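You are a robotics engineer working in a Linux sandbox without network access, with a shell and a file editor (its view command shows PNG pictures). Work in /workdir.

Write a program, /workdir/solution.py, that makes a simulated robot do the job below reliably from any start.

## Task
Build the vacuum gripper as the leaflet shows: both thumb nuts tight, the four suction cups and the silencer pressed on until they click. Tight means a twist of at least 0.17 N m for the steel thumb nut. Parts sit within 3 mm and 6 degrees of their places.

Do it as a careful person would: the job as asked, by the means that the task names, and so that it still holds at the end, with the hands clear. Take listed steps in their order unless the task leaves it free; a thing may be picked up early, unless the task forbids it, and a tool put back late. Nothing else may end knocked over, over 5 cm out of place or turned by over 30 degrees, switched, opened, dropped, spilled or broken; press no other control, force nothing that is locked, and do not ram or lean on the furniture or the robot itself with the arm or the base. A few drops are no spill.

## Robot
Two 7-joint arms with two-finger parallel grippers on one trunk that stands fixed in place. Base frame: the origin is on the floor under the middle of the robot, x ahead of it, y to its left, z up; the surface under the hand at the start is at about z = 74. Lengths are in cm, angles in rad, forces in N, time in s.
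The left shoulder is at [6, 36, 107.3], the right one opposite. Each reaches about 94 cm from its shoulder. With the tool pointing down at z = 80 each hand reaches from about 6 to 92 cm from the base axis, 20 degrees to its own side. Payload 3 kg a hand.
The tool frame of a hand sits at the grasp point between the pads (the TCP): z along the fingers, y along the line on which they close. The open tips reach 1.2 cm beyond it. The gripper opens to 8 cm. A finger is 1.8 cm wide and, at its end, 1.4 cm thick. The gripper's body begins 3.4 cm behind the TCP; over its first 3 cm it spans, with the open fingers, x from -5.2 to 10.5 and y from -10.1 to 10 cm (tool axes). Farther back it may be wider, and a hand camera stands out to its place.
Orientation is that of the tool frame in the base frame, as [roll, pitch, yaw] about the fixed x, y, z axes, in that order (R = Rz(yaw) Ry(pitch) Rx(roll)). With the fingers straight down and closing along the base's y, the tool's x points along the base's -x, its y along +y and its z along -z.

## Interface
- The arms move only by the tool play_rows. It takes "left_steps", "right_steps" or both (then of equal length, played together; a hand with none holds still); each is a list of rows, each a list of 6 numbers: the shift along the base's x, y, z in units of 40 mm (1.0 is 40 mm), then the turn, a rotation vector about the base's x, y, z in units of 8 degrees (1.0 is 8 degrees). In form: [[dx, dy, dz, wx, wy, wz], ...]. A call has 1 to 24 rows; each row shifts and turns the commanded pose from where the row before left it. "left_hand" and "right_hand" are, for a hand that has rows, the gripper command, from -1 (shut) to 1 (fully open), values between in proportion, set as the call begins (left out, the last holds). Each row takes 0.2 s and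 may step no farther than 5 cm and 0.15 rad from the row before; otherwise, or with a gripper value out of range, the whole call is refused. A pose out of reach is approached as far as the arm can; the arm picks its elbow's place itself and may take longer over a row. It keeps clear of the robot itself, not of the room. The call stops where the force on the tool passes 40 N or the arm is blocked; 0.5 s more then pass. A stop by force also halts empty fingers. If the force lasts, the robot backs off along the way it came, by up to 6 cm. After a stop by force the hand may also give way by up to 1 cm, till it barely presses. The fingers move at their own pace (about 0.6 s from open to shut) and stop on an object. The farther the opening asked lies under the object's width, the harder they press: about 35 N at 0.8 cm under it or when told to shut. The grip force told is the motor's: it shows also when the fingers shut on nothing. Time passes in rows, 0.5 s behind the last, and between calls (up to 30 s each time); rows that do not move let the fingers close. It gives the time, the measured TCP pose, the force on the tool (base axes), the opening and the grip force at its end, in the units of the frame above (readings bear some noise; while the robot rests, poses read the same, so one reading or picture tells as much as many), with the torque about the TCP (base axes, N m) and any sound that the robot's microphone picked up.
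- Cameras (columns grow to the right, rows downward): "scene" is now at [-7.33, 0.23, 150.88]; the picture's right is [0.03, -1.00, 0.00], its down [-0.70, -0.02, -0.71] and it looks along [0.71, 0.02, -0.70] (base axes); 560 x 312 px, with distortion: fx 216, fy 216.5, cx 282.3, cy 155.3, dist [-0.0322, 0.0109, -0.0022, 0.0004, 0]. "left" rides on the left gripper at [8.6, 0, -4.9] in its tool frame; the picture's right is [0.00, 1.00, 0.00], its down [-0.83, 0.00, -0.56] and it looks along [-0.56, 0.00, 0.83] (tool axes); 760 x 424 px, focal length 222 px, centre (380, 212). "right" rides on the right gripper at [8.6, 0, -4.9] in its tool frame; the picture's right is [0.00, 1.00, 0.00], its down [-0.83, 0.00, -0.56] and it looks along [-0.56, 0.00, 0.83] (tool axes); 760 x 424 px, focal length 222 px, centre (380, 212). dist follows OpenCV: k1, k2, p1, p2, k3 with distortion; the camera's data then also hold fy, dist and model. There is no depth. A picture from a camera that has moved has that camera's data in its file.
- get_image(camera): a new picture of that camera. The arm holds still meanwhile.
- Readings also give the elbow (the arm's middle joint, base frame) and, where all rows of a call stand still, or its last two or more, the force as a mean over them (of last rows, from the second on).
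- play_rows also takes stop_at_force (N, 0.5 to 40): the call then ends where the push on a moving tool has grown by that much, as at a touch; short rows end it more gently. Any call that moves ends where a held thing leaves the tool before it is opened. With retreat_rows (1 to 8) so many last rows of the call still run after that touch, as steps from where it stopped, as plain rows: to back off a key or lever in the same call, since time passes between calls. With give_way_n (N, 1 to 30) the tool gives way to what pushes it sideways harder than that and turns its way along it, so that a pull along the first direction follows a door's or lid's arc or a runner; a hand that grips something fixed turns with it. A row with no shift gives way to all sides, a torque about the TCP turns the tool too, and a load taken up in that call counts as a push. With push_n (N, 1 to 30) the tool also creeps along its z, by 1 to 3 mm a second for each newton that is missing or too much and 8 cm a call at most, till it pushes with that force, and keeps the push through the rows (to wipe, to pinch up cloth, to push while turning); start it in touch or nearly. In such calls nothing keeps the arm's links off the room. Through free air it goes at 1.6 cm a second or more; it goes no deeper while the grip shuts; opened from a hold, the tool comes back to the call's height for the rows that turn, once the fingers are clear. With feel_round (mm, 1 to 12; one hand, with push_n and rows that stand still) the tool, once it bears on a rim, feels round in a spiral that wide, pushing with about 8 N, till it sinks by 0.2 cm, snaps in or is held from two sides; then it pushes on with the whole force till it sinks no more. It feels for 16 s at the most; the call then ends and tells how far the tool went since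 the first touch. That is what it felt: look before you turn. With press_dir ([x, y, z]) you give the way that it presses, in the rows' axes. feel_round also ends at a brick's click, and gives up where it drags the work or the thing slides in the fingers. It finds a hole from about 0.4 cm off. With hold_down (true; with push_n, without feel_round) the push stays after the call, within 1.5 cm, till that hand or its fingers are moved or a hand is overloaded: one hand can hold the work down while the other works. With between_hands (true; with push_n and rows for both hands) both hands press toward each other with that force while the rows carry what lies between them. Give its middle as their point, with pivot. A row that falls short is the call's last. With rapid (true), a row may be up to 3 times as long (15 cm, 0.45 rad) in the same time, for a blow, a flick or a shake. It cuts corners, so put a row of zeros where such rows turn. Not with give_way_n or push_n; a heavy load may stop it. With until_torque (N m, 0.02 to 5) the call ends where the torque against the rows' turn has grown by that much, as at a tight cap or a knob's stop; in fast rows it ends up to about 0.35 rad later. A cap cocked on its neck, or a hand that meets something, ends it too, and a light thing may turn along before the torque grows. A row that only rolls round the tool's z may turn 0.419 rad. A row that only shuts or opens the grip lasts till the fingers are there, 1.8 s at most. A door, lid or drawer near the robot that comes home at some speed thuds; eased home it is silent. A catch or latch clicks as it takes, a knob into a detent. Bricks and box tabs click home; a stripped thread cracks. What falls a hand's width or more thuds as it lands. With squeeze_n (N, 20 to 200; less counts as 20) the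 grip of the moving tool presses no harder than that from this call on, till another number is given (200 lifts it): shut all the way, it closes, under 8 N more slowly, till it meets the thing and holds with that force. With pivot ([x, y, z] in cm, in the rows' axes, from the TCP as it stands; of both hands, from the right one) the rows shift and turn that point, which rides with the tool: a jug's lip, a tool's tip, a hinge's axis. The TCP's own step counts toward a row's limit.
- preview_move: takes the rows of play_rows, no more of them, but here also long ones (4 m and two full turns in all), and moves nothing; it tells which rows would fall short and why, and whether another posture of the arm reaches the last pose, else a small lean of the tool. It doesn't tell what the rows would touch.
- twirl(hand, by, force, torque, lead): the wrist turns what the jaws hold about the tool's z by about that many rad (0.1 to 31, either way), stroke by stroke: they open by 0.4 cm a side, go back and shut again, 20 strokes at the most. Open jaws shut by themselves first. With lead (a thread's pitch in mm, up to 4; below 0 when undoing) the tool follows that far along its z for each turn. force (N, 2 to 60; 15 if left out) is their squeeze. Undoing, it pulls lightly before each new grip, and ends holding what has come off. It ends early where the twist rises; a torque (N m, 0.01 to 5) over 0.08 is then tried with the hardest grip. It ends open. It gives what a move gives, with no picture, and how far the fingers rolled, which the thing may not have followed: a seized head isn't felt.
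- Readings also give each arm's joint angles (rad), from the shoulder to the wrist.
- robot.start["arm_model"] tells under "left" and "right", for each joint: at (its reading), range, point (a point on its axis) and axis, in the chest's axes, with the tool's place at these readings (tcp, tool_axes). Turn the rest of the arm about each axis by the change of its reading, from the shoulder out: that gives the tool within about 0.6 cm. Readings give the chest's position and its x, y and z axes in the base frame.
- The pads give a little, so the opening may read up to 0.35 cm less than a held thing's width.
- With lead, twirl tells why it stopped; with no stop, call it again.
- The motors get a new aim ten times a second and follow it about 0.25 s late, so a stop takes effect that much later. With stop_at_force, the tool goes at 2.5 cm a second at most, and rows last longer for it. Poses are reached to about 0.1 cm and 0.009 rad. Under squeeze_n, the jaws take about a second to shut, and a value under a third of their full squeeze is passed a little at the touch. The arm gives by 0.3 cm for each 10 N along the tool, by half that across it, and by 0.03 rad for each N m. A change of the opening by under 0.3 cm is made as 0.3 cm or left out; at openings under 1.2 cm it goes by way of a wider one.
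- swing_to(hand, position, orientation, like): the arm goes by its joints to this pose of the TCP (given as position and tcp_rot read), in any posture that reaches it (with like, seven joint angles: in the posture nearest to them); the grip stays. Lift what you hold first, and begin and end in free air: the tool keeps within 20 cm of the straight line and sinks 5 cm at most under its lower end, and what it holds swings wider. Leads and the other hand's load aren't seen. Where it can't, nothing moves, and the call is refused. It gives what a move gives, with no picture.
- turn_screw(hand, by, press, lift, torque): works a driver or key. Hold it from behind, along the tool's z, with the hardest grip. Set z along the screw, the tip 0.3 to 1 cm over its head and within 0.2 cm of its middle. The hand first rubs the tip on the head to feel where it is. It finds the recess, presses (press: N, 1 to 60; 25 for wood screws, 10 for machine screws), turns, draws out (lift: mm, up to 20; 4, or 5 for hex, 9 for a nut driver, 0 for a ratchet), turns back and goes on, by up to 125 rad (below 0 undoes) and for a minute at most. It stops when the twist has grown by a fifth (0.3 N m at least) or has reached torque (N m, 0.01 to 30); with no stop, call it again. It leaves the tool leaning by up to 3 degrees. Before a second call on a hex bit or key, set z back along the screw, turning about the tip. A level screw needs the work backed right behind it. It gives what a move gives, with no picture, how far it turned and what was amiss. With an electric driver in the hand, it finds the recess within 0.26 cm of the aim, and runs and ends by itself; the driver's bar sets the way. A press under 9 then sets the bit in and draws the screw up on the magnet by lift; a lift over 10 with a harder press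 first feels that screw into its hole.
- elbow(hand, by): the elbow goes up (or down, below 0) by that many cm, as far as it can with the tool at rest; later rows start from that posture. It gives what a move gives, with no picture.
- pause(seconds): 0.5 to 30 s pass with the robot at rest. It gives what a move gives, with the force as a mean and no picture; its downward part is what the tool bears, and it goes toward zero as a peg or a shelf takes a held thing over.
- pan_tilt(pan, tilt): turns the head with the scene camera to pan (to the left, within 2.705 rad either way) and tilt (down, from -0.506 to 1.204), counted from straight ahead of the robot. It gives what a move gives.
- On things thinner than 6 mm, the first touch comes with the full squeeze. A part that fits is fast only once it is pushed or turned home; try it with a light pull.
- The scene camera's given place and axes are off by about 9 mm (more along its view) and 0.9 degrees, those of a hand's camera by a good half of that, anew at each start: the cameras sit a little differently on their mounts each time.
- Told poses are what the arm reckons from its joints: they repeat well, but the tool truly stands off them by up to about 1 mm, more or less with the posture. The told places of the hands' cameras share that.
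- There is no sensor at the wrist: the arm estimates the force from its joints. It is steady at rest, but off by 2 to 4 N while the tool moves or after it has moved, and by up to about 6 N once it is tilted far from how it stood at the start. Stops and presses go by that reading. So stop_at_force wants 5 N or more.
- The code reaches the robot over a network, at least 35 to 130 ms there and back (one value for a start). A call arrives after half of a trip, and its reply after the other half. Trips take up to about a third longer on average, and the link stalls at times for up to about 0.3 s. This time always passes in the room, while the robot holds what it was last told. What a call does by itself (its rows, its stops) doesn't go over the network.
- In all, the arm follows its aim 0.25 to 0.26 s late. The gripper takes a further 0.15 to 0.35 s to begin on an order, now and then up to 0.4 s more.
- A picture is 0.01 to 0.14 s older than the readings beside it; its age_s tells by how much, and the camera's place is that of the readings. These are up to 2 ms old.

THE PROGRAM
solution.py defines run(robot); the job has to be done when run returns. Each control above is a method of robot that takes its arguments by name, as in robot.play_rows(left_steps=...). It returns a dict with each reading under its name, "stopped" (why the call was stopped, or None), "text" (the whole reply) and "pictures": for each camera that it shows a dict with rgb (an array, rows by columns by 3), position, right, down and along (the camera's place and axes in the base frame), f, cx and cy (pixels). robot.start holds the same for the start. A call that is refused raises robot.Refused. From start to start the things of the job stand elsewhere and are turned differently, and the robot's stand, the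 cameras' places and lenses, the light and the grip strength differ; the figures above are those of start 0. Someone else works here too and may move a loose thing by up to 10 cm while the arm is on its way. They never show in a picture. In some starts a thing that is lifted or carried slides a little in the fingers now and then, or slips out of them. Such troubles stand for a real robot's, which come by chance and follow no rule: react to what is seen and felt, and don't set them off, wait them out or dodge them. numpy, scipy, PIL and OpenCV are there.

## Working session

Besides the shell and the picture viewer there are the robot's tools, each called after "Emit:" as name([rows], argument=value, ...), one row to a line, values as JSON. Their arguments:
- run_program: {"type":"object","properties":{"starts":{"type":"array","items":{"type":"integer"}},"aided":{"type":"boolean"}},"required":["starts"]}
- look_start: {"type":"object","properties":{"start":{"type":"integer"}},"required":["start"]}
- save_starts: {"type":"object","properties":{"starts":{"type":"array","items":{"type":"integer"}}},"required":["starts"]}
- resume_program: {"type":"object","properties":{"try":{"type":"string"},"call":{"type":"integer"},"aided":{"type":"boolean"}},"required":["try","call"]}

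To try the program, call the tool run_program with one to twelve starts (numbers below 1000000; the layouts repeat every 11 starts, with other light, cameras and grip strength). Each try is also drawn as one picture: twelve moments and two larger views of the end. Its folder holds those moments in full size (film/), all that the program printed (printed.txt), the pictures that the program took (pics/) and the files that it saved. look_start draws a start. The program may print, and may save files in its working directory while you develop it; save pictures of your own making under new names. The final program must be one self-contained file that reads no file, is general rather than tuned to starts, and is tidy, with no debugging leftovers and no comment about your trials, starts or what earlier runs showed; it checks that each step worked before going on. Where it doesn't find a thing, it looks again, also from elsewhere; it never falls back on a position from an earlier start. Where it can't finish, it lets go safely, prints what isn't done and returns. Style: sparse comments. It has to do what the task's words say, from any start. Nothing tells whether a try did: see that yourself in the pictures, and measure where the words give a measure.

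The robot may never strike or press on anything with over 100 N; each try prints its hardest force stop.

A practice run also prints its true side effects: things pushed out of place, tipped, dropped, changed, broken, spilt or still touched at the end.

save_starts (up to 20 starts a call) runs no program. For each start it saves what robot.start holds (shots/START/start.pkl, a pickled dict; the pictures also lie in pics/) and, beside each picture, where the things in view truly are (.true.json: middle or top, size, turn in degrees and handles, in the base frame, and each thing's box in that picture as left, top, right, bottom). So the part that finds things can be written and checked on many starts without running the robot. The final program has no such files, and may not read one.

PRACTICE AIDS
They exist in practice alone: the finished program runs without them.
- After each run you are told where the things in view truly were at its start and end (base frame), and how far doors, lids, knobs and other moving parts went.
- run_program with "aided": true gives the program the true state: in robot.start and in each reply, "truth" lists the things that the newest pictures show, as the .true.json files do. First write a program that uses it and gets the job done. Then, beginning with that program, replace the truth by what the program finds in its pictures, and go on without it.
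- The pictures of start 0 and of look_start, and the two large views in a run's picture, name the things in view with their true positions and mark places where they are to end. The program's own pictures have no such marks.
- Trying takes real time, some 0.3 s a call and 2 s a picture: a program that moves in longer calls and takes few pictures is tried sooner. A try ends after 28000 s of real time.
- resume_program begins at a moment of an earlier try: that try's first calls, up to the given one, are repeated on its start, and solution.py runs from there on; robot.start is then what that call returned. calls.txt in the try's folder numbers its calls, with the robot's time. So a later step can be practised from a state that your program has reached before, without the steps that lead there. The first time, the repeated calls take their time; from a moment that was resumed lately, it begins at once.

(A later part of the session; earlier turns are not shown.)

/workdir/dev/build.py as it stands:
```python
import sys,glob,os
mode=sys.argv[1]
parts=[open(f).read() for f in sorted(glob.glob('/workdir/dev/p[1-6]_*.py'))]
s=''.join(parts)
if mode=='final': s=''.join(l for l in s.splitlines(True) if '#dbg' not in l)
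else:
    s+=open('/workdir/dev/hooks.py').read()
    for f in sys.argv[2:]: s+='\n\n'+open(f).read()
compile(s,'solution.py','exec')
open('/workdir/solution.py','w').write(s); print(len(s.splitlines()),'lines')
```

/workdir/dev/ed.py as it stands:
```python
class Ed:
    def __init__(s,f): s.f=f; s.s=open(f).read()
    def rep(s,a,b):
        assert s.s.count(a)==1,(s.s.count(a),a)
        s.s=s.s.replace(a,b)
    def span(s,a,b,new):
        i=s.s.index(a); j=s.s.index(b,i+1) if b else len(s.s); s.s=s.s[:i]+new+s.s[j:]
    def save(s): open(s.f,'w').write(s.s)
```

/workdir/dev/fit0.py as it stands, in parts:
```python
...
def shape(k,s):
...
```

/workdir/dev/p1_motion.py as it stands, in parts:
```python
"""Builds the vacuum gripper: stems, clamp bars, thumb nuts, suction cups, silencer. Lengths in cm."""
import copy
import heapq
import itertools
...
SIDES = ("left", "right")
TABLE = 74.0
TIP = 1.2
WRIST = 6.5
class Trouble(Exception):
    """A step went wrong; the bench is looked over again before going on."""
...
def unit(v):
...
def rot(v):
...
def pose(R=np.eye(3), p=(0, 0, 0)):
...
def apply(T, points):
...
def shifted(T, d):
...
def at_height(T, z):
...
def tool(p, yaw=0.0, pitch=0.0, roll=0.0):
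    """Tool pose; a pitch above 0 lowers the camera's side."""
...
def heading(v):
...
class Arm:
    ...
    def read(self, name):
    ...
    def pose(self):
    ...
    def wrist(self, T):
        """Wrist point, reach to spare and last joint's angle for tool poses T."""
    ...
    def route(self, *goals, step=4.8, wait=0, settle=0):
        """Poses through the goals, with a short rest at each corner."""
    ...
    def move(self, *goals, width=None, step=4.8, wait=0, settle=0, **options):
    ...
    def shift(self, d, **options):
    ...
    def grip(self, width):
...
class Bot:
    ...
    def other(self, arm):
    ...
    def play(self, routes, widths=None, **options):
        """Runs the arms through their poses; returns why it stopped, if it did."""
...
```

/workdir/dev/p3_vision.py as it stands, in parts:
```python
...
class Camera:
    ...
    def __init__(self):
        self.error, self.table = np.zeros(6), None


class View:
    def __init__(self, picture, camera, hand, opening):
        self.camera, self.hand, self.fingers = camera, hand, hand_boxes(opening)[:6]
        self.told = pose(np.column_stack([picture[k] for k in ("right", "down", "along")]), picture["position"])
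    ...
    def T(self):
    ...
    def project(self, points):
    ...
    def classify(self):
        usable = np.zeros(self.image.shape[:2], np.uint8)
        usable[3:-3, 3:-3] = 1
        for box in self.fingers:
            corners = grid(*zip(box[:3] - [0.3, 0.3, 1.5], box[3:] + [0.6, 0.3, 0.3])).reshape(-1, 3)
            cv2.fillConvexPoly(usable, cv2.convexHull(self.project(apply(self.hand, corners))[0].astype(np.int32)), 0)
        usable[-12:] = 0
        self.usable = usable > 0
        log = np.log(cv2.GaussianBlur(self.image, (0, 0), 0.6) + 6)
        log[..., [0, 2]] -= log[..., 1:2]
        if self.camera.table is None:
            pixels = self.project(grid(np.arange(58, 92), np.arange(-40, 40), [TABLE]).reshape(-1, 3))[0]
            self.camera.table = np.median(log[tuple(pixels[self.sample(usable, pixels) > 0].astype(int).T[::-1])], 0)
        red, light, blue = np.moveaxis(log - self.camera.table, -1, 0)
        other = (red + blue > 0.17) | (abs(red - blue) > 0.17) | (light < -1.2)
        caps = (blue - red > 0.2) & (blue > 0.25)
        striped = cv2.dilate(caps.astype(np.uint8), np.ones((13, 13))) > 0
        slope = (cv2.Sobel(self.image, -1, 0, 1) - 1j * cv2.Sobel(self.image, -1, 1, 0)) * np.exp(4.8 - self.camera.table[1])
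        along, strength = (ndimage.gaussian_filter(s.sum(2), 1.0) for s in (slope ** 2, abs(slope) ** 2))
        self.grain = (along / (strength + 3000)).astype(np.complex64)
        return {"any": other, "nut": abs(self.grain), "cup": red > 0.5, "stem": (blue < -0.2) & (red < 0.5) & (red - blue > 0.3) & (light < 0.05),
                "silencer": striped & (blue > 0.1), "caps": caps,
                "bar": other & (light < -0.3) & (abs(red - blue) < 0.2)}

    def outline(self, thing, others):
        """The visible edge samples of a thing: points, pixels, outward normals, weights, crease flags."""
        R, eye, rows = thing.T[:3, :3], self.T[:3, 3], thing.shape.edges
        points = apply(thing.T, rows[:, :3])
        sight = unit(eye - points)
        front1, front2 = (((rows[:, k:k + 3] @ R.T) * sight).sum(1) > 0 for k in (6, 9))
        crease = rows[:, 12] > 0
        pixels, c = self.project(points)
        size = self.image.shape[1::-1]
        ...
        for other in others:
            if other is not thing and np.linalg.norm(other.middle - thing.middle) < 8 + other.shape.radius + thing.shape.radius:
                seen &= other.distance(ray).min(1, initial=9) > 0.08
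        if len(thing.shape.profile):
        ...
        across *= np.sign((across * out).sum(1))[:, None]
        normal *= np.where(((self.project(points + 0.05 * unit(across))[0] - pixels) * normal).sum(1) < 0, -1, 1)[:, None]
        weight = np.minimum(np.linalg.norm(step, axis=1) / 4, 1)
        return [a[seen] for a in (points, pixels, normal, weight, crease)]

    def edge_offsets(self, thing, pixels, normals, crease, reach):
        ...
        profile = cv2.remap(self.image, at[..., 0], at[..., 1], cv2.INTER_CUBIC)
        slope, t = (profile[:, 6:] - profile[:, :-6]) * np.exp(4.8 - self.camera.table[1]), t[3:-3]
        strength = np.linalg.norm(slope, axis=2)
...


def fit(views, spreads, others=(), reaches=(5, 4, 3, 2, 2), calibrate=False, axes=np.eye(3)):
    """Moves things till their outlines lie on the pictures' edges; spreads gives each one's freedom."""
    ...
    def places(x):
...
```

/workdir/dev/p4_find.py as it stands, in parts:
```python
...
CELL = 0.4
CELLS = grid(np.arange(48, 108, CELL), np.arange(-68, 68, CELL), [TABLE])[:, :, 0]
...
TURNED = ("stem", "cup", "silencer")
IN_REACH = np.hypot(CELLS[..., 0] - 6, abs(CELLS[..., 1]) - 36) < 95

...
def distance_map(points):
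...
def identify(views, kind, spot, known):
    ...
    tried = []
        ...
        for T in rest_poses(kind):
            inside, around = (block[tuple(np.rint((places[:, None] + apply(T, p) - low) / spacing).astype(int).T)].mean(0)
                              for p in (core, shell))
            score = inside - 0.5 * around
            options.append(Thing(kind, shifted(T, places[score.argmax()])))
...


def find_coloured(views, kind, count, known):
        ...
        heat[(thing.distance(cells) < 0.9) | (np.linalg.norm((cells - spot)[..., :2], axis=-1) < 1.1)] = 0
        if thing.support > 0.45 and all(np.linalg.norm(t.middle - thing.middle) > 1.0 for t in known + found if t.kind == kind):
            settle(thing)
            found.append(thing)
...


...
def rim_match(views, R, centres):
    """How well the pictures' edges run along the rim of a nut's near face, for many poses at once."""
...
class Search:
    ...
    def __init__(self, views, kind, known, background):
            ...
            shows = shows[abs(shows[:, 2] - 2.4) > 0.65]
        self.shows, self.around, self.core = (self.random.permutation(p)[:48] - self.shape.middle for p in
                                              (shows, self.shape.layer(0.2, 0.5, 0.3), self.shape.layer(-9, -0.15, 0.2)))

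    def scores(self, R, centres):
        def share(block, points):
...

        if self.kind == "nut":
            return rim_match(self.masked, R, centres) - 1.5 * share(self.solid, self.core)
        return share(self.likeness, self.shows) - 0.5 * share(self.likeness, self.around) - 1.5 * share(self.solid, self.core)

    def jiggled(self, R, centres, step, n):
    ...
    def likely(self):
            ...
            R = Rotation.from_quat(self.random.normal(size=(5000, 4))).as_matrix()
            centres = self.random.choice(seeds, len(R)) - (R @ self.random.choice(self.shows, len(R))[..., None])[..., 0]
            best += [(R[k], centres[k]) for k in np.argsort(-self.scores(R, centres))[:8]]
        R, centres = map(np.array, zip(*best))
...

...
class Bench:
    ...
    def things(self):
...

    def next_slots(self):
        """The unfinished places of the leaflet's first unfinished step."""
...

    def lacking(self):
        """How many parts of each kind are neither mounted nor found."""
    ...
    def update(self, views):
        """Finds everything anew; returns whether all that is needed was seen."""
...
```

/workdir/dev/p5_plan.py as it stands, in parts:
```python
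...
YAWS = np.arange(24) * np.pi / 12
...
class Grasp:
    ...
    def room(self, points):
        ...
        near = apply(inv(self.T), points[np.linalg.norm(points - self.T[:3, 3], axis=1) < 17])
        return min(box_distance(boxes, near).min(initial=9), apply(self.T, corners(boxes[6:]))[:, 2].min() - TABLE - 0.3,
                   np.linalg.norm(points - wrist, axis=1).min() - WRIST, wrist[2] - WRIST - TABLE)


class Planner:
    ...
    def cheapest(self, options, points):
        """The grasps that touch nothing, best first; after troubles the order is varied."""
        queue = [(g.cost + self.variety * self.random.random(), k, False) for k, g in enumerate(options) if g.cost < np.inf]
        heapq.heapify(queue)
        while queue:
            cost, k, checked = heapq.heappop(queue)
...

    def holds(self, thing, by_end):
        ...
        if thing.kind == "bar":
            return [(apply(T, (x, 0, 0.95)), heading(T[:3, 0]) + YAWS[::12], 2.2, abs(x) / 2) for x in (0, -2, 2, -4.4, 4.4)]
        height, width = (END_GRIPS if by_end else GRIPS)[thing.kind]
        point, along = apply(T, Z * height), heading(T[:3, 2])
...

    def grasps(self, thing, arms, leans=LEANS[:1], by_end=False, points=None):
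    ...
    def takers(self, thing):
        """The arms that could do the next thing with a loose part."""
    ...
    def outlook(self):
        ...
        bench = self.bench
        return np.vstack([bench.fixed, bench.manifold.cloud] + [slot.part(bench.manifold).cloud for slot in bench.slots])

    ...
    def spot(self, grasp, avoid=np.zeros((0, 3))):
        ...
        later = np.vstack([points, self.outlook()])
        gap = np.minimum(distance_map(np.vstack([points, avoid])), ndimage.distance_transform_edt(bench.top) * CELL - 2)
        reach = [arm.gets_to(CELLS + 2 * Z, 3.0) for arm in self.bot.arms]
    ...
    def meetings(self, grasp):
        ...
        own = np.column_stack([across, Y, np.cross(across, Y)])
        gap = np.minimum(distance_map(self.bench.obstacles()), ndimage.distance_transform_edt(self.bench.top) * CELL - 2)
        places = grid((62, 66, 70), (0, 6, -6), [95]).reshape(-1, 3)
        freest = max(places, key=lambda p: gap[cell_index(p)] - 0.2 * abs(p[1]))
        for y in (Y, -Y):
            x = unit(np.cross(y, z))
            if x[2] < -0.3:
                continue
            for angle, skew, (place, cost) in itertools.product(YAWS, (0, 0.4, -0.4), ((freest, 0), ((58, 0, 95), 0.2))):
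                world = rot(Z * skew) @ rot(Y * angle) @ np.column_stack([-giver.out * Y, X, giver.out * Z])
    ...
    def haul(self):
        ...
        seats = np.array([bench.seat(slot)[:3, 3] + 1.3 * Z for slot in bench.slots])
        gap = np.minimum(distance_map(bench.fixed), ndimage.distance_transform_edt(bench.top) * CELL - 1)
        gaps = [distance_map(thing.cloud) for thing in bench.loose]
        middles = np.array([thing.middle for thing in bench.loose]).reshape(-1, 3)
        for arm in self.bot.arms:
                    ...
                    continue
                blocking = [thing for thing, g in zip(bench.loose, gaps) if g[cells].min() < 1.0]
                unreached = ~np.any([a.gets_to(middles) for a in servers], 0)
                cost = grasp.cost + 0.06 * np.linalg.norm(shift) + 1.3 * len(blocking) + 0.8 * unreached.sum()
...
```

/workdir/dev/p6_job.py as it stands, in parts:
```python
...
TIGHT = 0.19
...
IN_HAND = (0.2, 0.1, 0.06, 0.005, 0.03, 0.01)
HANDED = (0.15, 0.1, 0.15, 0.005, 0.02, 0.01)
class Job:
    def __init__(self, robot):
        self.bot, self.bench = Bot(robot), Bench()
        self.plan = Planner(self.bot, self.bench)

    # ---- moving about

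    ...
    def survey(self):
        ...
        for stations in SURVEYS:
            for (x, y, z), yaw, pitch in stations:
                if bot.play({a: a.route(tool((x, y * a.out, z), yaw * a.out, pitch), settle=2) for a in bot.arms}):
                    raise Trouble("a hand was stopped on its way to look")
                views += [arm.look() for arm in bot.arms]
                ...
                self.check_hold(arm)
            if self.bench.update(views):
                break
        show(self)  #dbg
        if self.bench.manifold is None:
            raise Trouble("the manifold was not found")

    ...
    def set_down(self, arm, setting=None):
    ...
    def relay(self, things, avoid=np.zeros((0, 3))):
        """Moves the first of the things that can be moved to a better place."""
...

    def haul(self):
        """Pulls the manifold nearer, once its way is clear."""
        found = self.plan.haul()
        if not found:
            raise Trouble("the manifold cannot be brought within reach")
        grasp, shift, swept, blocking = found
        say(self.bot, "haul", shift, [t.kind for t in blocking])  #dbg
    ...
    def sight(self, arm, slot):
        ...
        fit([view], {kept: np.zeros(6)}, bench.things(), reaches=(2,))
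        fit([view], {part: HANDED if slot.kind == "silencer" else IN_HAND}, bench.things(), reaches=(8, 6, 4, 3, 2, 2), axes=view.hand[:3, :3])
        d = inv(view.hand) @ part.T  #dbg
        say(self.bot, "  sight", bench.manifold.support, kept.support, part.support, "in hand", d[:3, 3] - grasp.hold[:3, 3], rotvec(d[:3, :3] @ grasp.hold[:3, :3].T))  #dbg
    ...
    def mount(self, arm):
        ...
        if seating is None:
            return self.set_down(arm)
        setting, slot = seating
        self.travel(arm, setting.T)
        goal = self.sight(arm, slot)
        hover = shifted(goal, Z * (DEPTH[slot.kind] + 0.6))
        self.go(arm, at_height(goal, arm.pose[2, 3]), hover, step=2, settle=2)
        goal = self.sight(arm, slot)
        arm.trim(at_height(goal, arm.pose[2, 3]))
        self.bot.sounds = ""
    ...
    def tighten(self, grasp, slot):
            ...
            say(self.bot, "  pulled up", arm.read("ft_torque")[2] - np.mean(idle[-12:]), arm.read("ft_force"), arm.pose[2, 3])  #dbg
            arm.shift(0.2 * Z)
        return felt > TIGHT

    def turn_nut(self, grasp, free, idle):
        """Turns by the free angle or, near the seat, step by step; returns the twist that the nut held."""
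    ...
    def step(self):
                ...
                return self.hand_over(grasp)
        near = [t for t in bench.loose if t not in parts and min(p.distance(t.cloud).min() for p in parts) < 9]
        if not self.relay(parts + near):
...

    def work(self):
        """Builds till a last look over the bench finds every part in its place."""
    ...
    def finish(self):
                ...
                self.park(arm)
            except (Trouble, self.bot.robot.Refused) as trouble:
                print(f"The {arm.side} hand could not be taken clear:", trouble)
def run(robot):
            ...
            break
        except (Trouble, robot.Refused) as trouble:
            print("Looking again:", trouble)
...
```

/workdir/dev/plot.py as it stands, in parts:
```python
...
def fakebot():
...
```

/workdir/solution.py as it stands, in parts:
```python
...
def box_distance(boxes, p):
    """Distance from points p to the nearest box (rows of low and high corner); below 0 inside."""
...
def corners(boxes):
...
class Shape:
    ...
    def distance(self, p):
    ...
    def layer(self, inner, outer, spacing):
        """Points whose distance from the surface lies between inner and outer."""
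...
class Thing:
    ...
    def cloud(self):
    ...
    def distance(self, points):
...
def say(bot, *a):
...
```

```bash
cd /workdir; grep -c "manifold has shifted" runs/02[012]_start*/trace.txt | grep -v ":0"; grep -h -B4 "manifold has shifted" runs/02[12]_start*/trace.txt | cut -c1-170 | head -50; echo; grep -h -B2 "stopped in row 4" runs/02[012]_start*/trace.txt | cut -c1-150 | head -60
```

```text
runs/020_start6/trace.txt:1
runs/021_start1/trace.txt:2
runs/021_start3/trace.txt:2
runs/021_start5/trace.txt:2
runs/021_start8/trace.txt:2
[213 v79 t409]   stroke 4.99 twist 0.0 [0.1, 0.7, 0.8]
[216 v79 t419]   stroke 5.82 twist 0.0 [-0.3, -0.4, -0.1]
[219 v79 t426]   stroke 5.98 twist 0.0 [-0.2, 0.4, 0.9]
[285 v79 t491]   stroke 6.21 twist 1.0 [0.7, -0.6, 0.1]
[288 v80 t493] TROUBLE the manifold has shifted
--
[353 v96 t645]   stroke 5.82 twist 0.0 [-0.1, -1.2, -0.6]
[356 v96 t651]   stroke 5.98 twist 0.0 [-0.9, -0.6, -1.6]
[375 v96 t672]   felt twist [-0.1  -0.14] [-0.04  0.06  0.1  -0.01  0.05  0.08  0.17  0.25  0.27  0.37  0.36  0.23  0.19  0.06]
[408 v96 t729]   stroke 6.03 twist 1.0 [0.1, -0.2, 0.0]
[411 v97 t731] TROUBLE the manifold has shifted
--
[197 v55 t397]   stroke 4.99 twist 0.0 [-1.6, -0.6, 0.6]
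[200 v55 t407]   stroke 5.82 twist 0.0 [-1.4, 0.5, 0.6]
[203 v55 t413]   stroke 5.98 twist 0.0 [-2.8, 0.1, 0.3]
[269 v55 t484]   stroke 6.21 twist 1.0 [-1.5, -0.4, -0.7]
[272 v56 t486] TROUBLE the manifold has shifted
--
[337 v72 t657]   stroke 5.82 twist 0.0 [-1.3, 0.5, 1.6]
[340 v72 t663]   stroke 5.98 twist 0.0 [-1.6, -0.8, 1.0]
[359 v72 t686]   felt twist [-0.04 -0.07] [ 0.06 -0.12  0.1  -0.04 -0.02  0.24  0.22  0.02  0.17  0.23  0.07 -0.15  0.1   0.33]
[392 v72 t744]   stroke 5.98 twist 1.0 [-1.6, 0.2, 0.3]
[395 v73 t746] TROUBLE the manifold has shifted
--
[153 v41 t289]   stroke 4.99 twist 0.0 [1.3, -0.8, -0.4]
[156 v41 t299]   stroke 5.82 twist 0.0 [1.1, 0.6, -0.4]
[159 v41 t305]   stroke 5.98 twist 0.0 [1.5, 0.0, 0.0]
[225 v41 t373]   stroke 6.21 twist 1.0 [0.1, -0.2, -0.4]
[228 v42 t375] TROUBLE the manifold has shifted
--
[348 v85 t637]   stroke 5.82 twist 0.0 [1.6, 0.3, 0.3]
[351 v85 t644]   stroke 5.98 twist 0.0 [1.1, 0.7, -0.9]
[366 v85 t662]   felt twist [-0.18  0.03] [ 0.15  0.07 -0.14  0.23  0.28 -0.07  0.05 -0.04 -0.09  0.22]
[399 v85 t713]   stroke 6.13 twist 1.0 [0.8, 0.8, 0.2]
[402 v86 t714] TROUBLE the manifold has shifted
--
[130 v39 t256]   stroke 4.99 twist 0.0 [1.1, -0.6, -1.2]
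[133 v39 t266]   stroke 5.82 twist 0.0 [1.1, -1.0, 0.2]
[136 v39 t272]   stroke 5.98 twist 0.0 [-0.9, 0.5, 0.3]
[202 v39 t341]   stroke 6.21 twist 1.0 [-0.1, -2.0, 0.4]
[205 v40 t343] TROUBLE the manifold has shifted
--
[258 v55 t471]   stroke 5.82 twist 0.0 [0.4, -2.6, -0.4]
[261 v55 t478]   stroke 5.98 twist 0.0 [-1.5, -1.0, -1.3]
[274 v55 t493]   felt twist [-0.03 -0.1 ] [0.11 0.23 0.24 0.39 0.38 0.32 0.27 0.32]
[307 v55 t551]   stroke 5.98 twist 1.0 [-0.5, -0.6, -2.1]
[310 v56 t553] TROUBLE the manifold has shifted

[60 v30 t120] take stem left [64.79 12.17 76.15] seen 0.84 [-0.01 -0.01 -0.  ] [ 0.  0. -1.]
[62 v30 t125]   opening 1.19 [-0.2, 0.3, 1.0]
[63 v30 t126]   text stopped in row 4 (left hand): the held thing left the tool; the commanded pose is now the measured one
--
[118 v52 t223] take stem left [68.32 -8.76 76.15] seen 0.89 [-0.01  0.03 -0.  ] [ 0.  0. -1.]
[120 v52 t227]   opening 1.19 [0.6, 0.1, 1.5]
[121 v52 t228]   text stopped in row 4 (left hand): the held thing left the tool; the commanded pose is now the measured one
--
[354 v132 t655]    astray nut [82.23 41.56 75.31] [0.21 0.98 0.01] [0.21 0.98 0.01] 0.83
[357 v133 t691] take nut left [82.37 42.28 75.31] seen 0.51 [0.17 0.71 0.  ] [ 0.  0. -1.]
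[358 v133 t695] TROUBLE the left hand did not get there (stopped in row 4 (left hand): the force on the tool changed by as much as was asked; the comm
--
[604 v249 t1237]    astray nut [62.42  5.65 74.26] [0.   0.02 1.  ] [0.   0.02 1.  ] 0.81
[607 v250 t1272] take nut left [62.44  5.62 74.26] seen 0.69 [ 0.01 -0.03  0.  ] [ 0.  0. -1.]
[608 v250 t1277] TROUBLE the left hand did not get there (stopped in row 4 (left hand): the force on the tool changed by as much as was asked; the com
--
[627 v262 t1293]    astray nut [57.82 -2.71 74.22] [-0.    0.05  1.  ] [-0.    0.05  1.  ] 0.8
[630 v263 t1329] take nut right [57.78 -2.68 74.22] seen 0.79 [-0.04  0.03 -0.  ] [ 0.  0. -1.]
[631 v263 t1333] TROUBLE the right hand did not get there (stopped in row 4 (right hand): the force on the tool changed by as much as was asked; the c
--
[820 v353 t1744]    astray nut [62.45  5.56 74.27] [0.   0.02 1.  ] [0.   0.02 1.  ] 0.81
[823 v354 t1780] take nut right [62.48  5.48 74.27] seen 0.74 [ 0.04 -0.07 -0.  ] [ 0.  0. -1.]
[824 v354 t1785] TROUBLE the right hand did not get there (stopped in row 4 (right hand): the force on the tool changed by as much as was asked; the c
--
[900 v392 t1931]    astray nut [62.38  5.6  74.28] [-0.01  0.02  1.  ] [-0.01  0.02  1.  ] 0.8
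[903 v393 t1967] take nut right [62.38  5.57 74.28] seen 0.75 [ 0.   -0.03 -0.  ] [ 0.  0. -1.]
[904 v393 t1971] TROUBLE the right hand did not get there (stopped in row 4 (right hand): the force on the tool changed by as much as was asked; the c
--
[951 v418 t2054]    astray nut [62.3   5.73 74.27] [0.01 0.02 1.  ] [0.01 0.02 1.  ] 0.81
[954 v419 t2090] take nut left [62.31  5.7  74.27] seen 0.73 [ 0.01 -0.02  0.  ] [ 0.  0. -1.]
[955 v419 t2094] TROUBLE the left hand did not get there (stopped in row 4 (left hand): the force on the tool passed its limit at 40 N (the readings a
--
[1004 v444 t2212] swing right [ 57.96 -53.96  95.02] [-1.52  0.47  1.24  2.17 -0.58  0.9   0.07]
[1007 v445 t2218] take nut left [62.38  5.63 74.26] seen 0.66 [ 0.02 -0.02 -0.  ] [ 0.  0. -1.]
[1008 v445 t2222] TROUBLE the left hand did not get there (stopped in row 4 (left hand): the force on the tool changed by as much as was asked; the co
--
[1197 v535 t2636]    astray nut [62.48  5.68 74.27] [0.01 0.01 1.  ] [0.01 0.01 1.  ] 0.8
[1200 v536 t2673] take nut left [62.49  5.71 74.27] seen 0.76 [0.01 0.03 0.  ] [ 0.  0. -1.]
[1201 v536 t2678] TROUBLE the left hand did not get there (stopped in row 4 (left hand): the force on the tool changed by as much as was asked; the co
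--
[179 v63 t320] take bar right [68.55  8.4  74.5 ] seen 0.96 [-0.07 -0.08 -0.  ] [ 0.  0. -1.]
[181 v63 t325]   opening 2.17 [-0.4, -1.8, 2.9]
[182 v63 t326]   text stopped in row 4 (right hand): the held thing left the tool; the commanded pose is now the measured one
--
[304 v96 t544]    astray nut [ 61.61 -28.65  74.23] [ 0.01 -0.    1.  ] [ 0.01 -0.    1.  ] 0.82
[307 v97 t581] take nut right [ 61.57 -28.63  74.23] seen 0.8 [-0.05  0.02 -0.  ] [ 0.  0. -1.]
[308 v97 t585] TROUBLE the right hand did not get there (stopped in row 4 (right hand): the force on the tool changed by as much as was asked; the com
--
[328 v109 t634] swing left [58.   54.02 95.09] [-1.49  0.43  1.2   2.17 -0.53  0.88  0.04]
[331 v110 t640] take nut right [ 61.57 -28.63  74.26] seen 0.86 [-0.04  0.01 -0.  ] [ 0.  0. -1.]
[332 v110 t644] TROUBLE the right hand did not get there (stopped in row 4 (right hand): the force on the tool changed by as much as was asked; the co
--
[351 v122 t659]    astray nut [ 61.61 -28.65  74.25] [ 0.01 -0.    1.  ] [ 0.01 -0.    1.  ] 0.83
[354 v123 t695] take nut right [ 61.6  -28.68  74.25] seen 0.81 [-0.01 -0.04 -0.  ] [ 0.  0. -1.]
[355 v123 t699] TROUBLE the right hand did not get there (stopped in row 4 (right hand): the force on the tool changed by as much as was asked; the co
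--
[493 v188 t1021] take nut left [72.04  3.15 74.24] seen 0.78 [ 0.07 -0.12 -0.  ] [ 0.  0. -1.]
[495 v188 t1026]   opening 2.34 [-0.1, 1.8, 6.8]
[496 v188 t1027]   text stopped in row 4 (left hand): the held thing left the tool; the commanded pose is now the measured one
--
```

```bash
cd /workdir/dev; python - <<'E'
from ed import Ed
e=Ed('p5_plan.py')
e.rep('''    def haul(self):
        """How to pull the manifold into reach: grasp, shift, ground that it sweeps, parts in its way."""
        bench, manifold, found = self.bench, self.bench.manifold, []
''','''    def haul(self, cornered):
        """How to pull the manifold into reach and off cornered parts: grasp, shift, ground swept, parts in the way."""
        bench, manifold, found = self.bench, self.bench.manifold, []
''')
e.rep('''        gap = np.minimum(distance_map(bench.fixed), ndimage.distance_transform_edt(bench.top) * CELL - 1)
        gaps = [distance_map(thing.cloud) for thing in bench.loose]
''','''        gap = np.minimum(distance_map(np.vstack([bench.fixed] + [thing.cloud for thing in cornered])), bench.inset() - 1)
        gaps = {thing: distance_map(thing.cloud) for thing in bench.loose if thing not in cornered}
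''')
e.rep('''                blocking = [thing for thing, g in zip(bench.loose, gaps) if g[cells].min() < 1.0]
''','''                if any(thing.distance(apply(ways[0][-1], outline)).min() < 4 for thing in cornered):
                    continue
                blocking = [thing for thing in gaps if gaps[thing][cells].min() < 1.0]
''')
e.rep("ndimage.distance_transform_edt(bench.top) * CELL - 2)","bench.inset() - 2)")
e.rep("ndimage.distance_transform_edt(self.bench.top) * CELL - 2)","self.bench.inset() - 2)")
e.save()
e=Ed('p4_find.py')
e.rep('''    def next_slots(self):''','''    def inset(self):
        """Map of the distance from the table's edge."""
        return ndimage.distance_transform_edt(self.top) * CELL

    def next_slots(self):''')
e.save()
e=Ed('p6_job.py')
e.rep('''    def haul(self):
        """Pulls the manifold nearer, once its way is clear."""
        found = self.plan.haul()
        if not found:
            raise Trouble("the manifold cannot be brought within reach")
''','''    def haul(self, cornered=()):
        """Pulls the manifold to a better place, once its way is clear."""
        found = self.plan.haul(cornered)
        if not found:
            raise Trouble("the manifold cannot be brought to a place to work in")
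''')
e.span('''        near = [t for t in bench.loose if t not in parts''','''    def work(self):''','''        return self.free(parts)

    def free(self, parts):
        """Brings one of the parts to where it can be taken properly, or makes room round it."""
        bench = self.bench
        near = [t for t in bench.loose if t not in parts and min(p.distance(t.cloud).min() for p in parts) < 9]
        if self.relay(parts + near):
            return
        for part in parts:
            part.astray = True
        if self.relay(parts):
            return
        cornered = [p for p in parts if p.cloud[:, 2].min() < TABLE + 0.5 and bench.manifold.distance(p.cloud).min() < 3]
        if not cornered:
            raise Trouble(f"no way was found to take a {parts[0].kind}")
        self.haul(cornered[:1])

''')
e.rep('''        self.plan = Planner(self.bot, self.bench)
''','''        self.plan = Planner(self.bot, self.bench)
        self.aside = np.zeros(3)
''')
e.rep('''            for (x, y, z), yaw, pitch in stations:
                if bot.play({a: a.route(tool((x, y * a.out, z), yaw * a.out, pitch), settle=2) for a in bot.arms}):
''','''            for place, yaw, pitch in stations:
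                goals = {arm: tool((place + self.aside) * [1, arm.out, 1], yaw * arm.out, pitch) for arm in bot.arms}
                if bot.play({arm: arm.route(goal, settle=2) for arm, goal in goals.items()}):
''')
e.rep('''            if self.bench.update(views):
                break
''','''            if self.bench.update(views):
                break
        else:
            self.aside = self.plan.random.uniform((-5, 0, 0), (0, 6, 2))
''')
e.rep('''        try:
            self.set_down(arm)
        except Trouble:
            if arm.held:
                arm.move(at_height(arm.pose, TABLE + TIP), step=0.5, stop_at_force=7)
                arm.grip(arm.held.opening)
                arm.held = None
''','''        with contextlib.suppress(*self.setbacks):
            if self.bench.manifold:
                self.set_down(arm)
        if arm.held:
            arm.move(at_height(arm.pose, TABLE + TIP), step=0.5, stop_at_force=7)
            arm.grip(arm.held.opening)
            arm.held = None
''')
e.rep("except (Trouble, self.bot.robot.Refused) as trouble:","except self.setbacks as trouble:")
e.rep("except (Trouble, robot.Refused) as trouble:","except job.setbacks as trouble:")
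e.rep('''        self.aside = np.zeros(3)
''','''        self.aside = np.zeros(3)
        self.setbacks = (Trouble, robot.Refused, LookupError, ValueError, cv2.error)
''')
e.rep('''            arm.shift(0.2 * Z)
        return felt > TIGHT
''','''            arm.shift(0.2 * Z)
        print(f"Thumb nut: {'tight' if felt > TIGHT else 'not tight'}, it held a twist of {felt:.2f} N m")
        return felt > TIGHT
''')
e.save()
e=Ed('p1_motion.py')
e.rep("import copy\n","import contextlib\nimport copy\n")
e.save()
E
python build.py final; python - <<'E'
import re,collections
s=open('/workdir/solution.py').read()
c=collections.Counter(re.findall(r'[A-Za-z_]\w*',s))
names=re.findall(r'(?:def|class) (\w+)',s)+re.findall(r'^([A-Z_]+) =',s,re.M)+re.findall(r'self\.(\w+)(?:,| =)',s)
print([n for n in set(names) if c[n]<2])
for k,l in enumerate(s.split('\n')):
    if len(l)>120: print(k+1,len(l),l.strip()[:60])
E
python -m pyflakes /workdir/solution.py
```

```text
1767 lines
[]
516 125 slope = (cv2.Sobel(self.image, -1, 0, 1) - 1j * cv2.Sobel(se
519 146 return {"any": other, "nut": abs(self.grain), "cup": red > 0
539 128 if other is not thing and np.linalg.norm(other.middle - thin
549 122 normal *= np.where(((self.project(points + 0.05 * unit(acros
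783 122 inside, around = (block[tuple(np.rint((places[:, None] + app
816 128 if thing.support > 0.45 and all(np.linalg.norm(t.middle - th
875 121 (shows, self.shape.layer(0.2, 0.5, 0.3), self.shape.layer(-9
883 126 return share(self.likeness, self.shows) - 0.5 * share(self.l
897 121 centres = self.random.choice(seeds, len(R)) - (R @ self.rand
1133 121 return min(box_distance(boxes, near).min(initial=9), apply(s
1144 124 queue = [(g.cost + self.variety * self.random.random(), k, F
1163 125 return [(apply(T, (x, 0, 0.95)), heading(T[:3, 0]) + YAWS[::
1227 121 return np.vstack([bench.fixed, bench.manifold.cloud] + [slot
1288 121 for angle, skew, (place, cost) in itertools.product(YAWS, (0
1301 121 gap = np.minimum(distance_map(np.vstack([bench.fixed] + [thi
1541 143 fit([view], {part: HANDED if slot.kind == "silencer" else IN
1704 125 if part.toppled and not part.astray and (grasp := next(plan.
1719 121 cornered = [p for p in parts if p.cloud[:, 2].min() < TABLE 
python3.13: No module named pyflakes
```

```bash
cd /workdir/dev; python - <<'E'
from ed import Ed
e=Ed('p3_vision.py')
e.rep('''        slope = (cv2.Sobel(self.image, -1, 0, 1) - 1j * cv2.Sobel(self.image, -1, 1, 0)) * np.exp(4.8 - self.camera.table[1])
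''','''        slope = (cv2.Sobel(self.image, -1, 0, 1) - 1j * cv2.Sobel(self.image, -1, 1, 0)) * self.camera.gain
''')
e.rep("(profile[:, 6:] - profile[:, :-6]) * np.exp(4.8 - self.camera.table[1])","(profile[:, 6:] - profile[:, :-6]) * self.camera.gain")
e.rep('''        self.error, self.table = np.zeros(6), None
''','''        self.error, self.table = np.zeros(6), None

    @property
    def gain(self):
        return np.exp(4.8 - self.table[1])
''')
e.span('''        return {"any": other, "nut"''','''    def outline''','''        return {"any": other, "nut": abs(self.grain), "cup": red > 0.5, "silencer": striped & (blue > 0.1), "caps": caps,
                "stem": (blue < -0.2) & (red < 0.5) & (red - blue > 0.3) & (light < 0.05),
                "bar": other & (light < -0.3) & (abs(red - blue) < 0.2)}

'''.replace(' "caps": caps,\n                "stem"','\n                "stem"').replace('''"bar": other &''','''"caps": caps, "bar": other &'''))
e.rep('''            if other is not thing and np.linalg.norm(other.middle - thing.middle) < 8 + other.shape.radius + thing.shape.radius:
''','''            gap = np.linalg.norm(other.middle - thing.middle) - other.shape.radius - thing.shape.radius
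            if other is not thing and gap < 8:
''')
e.rep('''        normal *= np.where(((self.project(points + 0.05 * unit(across))[0] - pixels) * normal).sum(1) < 0, -1, 1)[:, None]
''','''        outward = self.project(points + 0.05 * unit(across))[0] - pixels
        normal *= np.where((outward * normal).sum(1) < 0, -1, 1)[:, None]
''')
e.save()
e=Ed('p4_find.py')
e.rep('''            inside, around = (block[tuple(np.rint((places[:, None] + apply(T, p) - low) / spacing).astype(int).T)].mean(0)
                              for p in (core, shell))
''','''            indices = (np.rint((places[:, None] + apply(T, p) - low) / spacing).astype(int) for p in (core, shell))
            inside, around = (block[tuple(index.T)].mean(0) for index in indices)
''')
e.rep('''        if thing.support > 0.45 and all(np.linalg.norm(t.middle - thing.middle) > 1.0 for t in known + found if t.kind == kind):
''','''        new = all(np.linalg.norm(t.middle - thing.middle) > 1.0 for t in known + found if t.kind == kind)
        if new and thing.support > 0.45:
''')
e.rep('''        self.shows, self.around, self.core = (self.random.permutation(p)[:48] - self.shape.middle for p in
                                              (shows, self.shape.layer(0.2, 0.5, 0.3), self.shape.layer(-9, -0.15, 0.2)))
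''','''        layers = shows, self.shape.layer(0.2, 0.5, 0.3), self.shape.layer(-9, -0.15, 0.2)
        self.shows, self.around, self.core = (self.random.permutation(p)[:48] - self.shape.middle for p in layers)
''')
e.rep('''        if self.kind == "nut":
            return rim_match(self.masked, R, centres) - 1.5 * share(self.solid, self.core)
        return share(self.likeness, self.shows) - 0.5 * share(self.likeness, self.around) - 1.5 * share(self.solid, self.core)
''','''        sunk = 1.5 * share(self.solid, self.core)
        if self.kind == "nut":
            return rim_match(self.masked, R, centres) - sunk
        return share(self.likeness, self.shows) - 0.5 * share(self.likeness, self.around) - sunk
''')
e.rep('''            centres = self.random.choice(seeds, len(R)) - (R @ self.random.choice(self.shows, len(R))[..., None])[..., 0]
''','''            spots, points = (self.random.choice(p, len(R)) for p in (seeds, self.shows))
            centres = spots - (R @ points[..., None])[..., 0]
''')
e.rep('''IN_REACH = np.hypot(CELLS[..., 0] - 6, abs(CELLS[..., 1]) - 36) < 95''','''IN_REACH = np.hypot(CELLS[..., 0] - SHOULDER[0], abs(CELLS[..., 1]) - SHOULDER[1]) < 95''')
e.save()
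e=Ed('p1_motion.py')
e.rep("TABLE = 74.0\n","SHOULDER = (6, 36)\nTABLE = 74.0\n")
e.save()
e=Ed('p5_plan.py')
e.rep('''        return min(box_distance(boxes, near).min(initial=9), apply(self.T, corners(boxes[6:]))[:, 2].min() - TABLE - 0.3,
                   np.linalg.norm(points - wrist, axis=1).min() - WRIST, wrist[2] - WRIST - TABLE)
''','''        lowest = min(apply(self.T, corners(boxes[6:]))[:, 2].min() - 0.3, wrist[2] - WRIST)
        return min(box_distance(boxes, near).min(initial=9), np.linalg.norm(points - wrist, axis=1).min() - WRIST,
                   lowest - TABLE)
''')
e.rep('''        queue = [(g.cost + self.variety * self.random.random(), k, False) for k, g in enumerate(options) if g.cost < np.inf]
''','''        queue = [(g.cost + self.variety * self.random.random(), k, False)
                 for k, g in enumerate(options) if g.cost < np.inf]
''')
e.rep('''            return [(apply(T, (x, 0, 0.95)), heading(T[:3, 0]) + YAWS[::12], 2.2, abs(x) / 2) for x in (0, -2, 2, -4.4, 4.4)]
''','''            yaws = heading(T[:3, 0]) + YAWS[::12]
            return [(apply(T, (x, 0, 0.95)), yaws, 2.2, abs(x) / 2) for x in (0, -2, 2, -4.4, 4.4)]
''')
e.rep("[slot.part(bench.manifold).cloud for slot in bench.slots])","[s.part(bench.manifold).cloud for s in bench.slots])")
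e.rep('''        for y in (Y, -Y):
''','''        sites = (freest, 0), ((58, 0, 95), 0.2)
        for y in (Y, -Y):
''')
e.rep("itertools.product(YAWS, (0, 0.4, -0.4), ((freest, 0), ((58, 0, 95), 0.2))):","itertools.product(YAWS, (0, 0.4, -0.4), sites):")
e.rep("[thing.cloud for thing in cornered])), bench.inset()","[t.cloud for t in cornered])), bench.inset()")
e.save()
e=Ed('p6_job.py')
e.rep('''        fit([view], {part: HANDED if slot.kind == "silencer" else IN_HAND}, bench.things(), reaches=(8, 6, 4, 3, 2, 2), axes=view.hand[:3, :3])
''','''        spread = HANDED if slot.kind == "silencer" else IN_HAND
        fit([view], {part: spread}, bench.things(), reaches=(8, 6, 4, 3, 2, 2), axes=view.hand[:3, :3])
''')
e.rep('''        for part in parts:
            if part.toppled and not part.astray and (grasp := next(plan.grasps(part, plan.takers(part), by_end=True), None)):
''','''        for part in [part for part in parts if part.toppled and not part.astray]:
            if grasp := next(plan.grasps(part, plan.takers(part), by_end=True), None):
''')
e.rep('''        cornered = [p for p in parts if p.cloud[:, 2].min() < TABLE + 0.5 and bench.manifold.distance(p.cloud).min() < 3]
''','''        cornered = [part for part in parts
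                    if part.cloud[:, 2].min() < TABLE + 0.5 and bench.manifold.distance(part.cloud).min() < 3]
''')
e.save()
E
python build.py final; awk 'length>120{print NR": "length}' ../solution.py; grep -n -A3 '"any": other' ../solution.py
cat > x_survey.py <<'E'
def run(robot):
    job = Job(robot)
    job.survey()
    b = job.bench
    names = {"manifold": "manifold", "stem": "cup stem", "bar": "bar", "nut": "nut", "cup": "suction cup", "silencer": "cartridge"}
    truth = {}
    for l in TRUTHS:
        for x in l or []:
            truth[tuple(x["centre"])] = x
    out = []
    for t in b.things():
        c = t.middle
        cand = [x for x in truth.values() if names[t.kind] in x["name"]]
        d = min([np.linalg.norm((np.array(x["centre"]) - c)[:2]) for x in cand], default=9)
        out.append(f"{t.kind[:3]}{'' if t.upright else 'L'}{'!' * t.astray}:{t.support:.2f}/{d:.1f}")
    say(job.bot, "RESULT", b.lacking(), " ".join(out), "gain", [round(float(a.camera.gain), 2) for a in job.bot.arms])


TRUTHS = []
_noted = noted


def noted(bot):
    _noted(bot)
    TRUTHS.append(bot.reading.get("truth") or bot.robot.start.get("truth"))
E
python build.py dev x_survey.py; export OMP_NUM_THREADS=1; cat > t10.py <<'E'
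from plot import *
for n in (0,5):
    bot=fakebot(); b=bench(n); plan=Planner(bot,b)
    b.manifold.T=pose(b.manifold.T[:3,:3],(70,4,74))
    b.loose=[t for t in b.loose if b.manifold.distance(t.cloud).min()>3 and t.kind=='silencer']
    for s in b.slots[:12]: s.filled=s.fast=True
    b.fixed=b.fixed[b.manifold.distance(b.fixed)>5]
    t=Thing('silencer',b.manifold.T@pose(rot(Y*np.pi/2),(8,2.4,.75))); t.T=shifted(t.T,t.T[:3,3]-t.middle); t.astray=True; b.loose.append(t)
    t0=time.time(); r=plan.haul([t]); print(time.time()-t0, r and (r[0].arm.side,r[0].T[:3,3],r[1],r[3]), t.middle)
E
python t10.py
```

```text
1783 lines
524:        return {"any": other, "nut": abs(self.grain), "cup": red > 0.5, "silencer": striped & (blue > 0.1),
525-                "stem": (blue < -0.2) & (red < 0.5) & (red - blue > 0.3) & (light < 0.05),
526-                "caps": caps, "bar": other & (light < -0.3) & (abs(red - blue) < 0.2)}
527-
1882 lines
4.259194850921631 ('left', array([67.11,  4.2 , 78.25]), array([-6,  4,  0]), []) [71.85 -4.14 74.75]
4.2731547355651855 ('left', array([67.35,  2.83, 78.25]), array([-6, -4,  0]), []) [75.43 -2.35 74.75]
```

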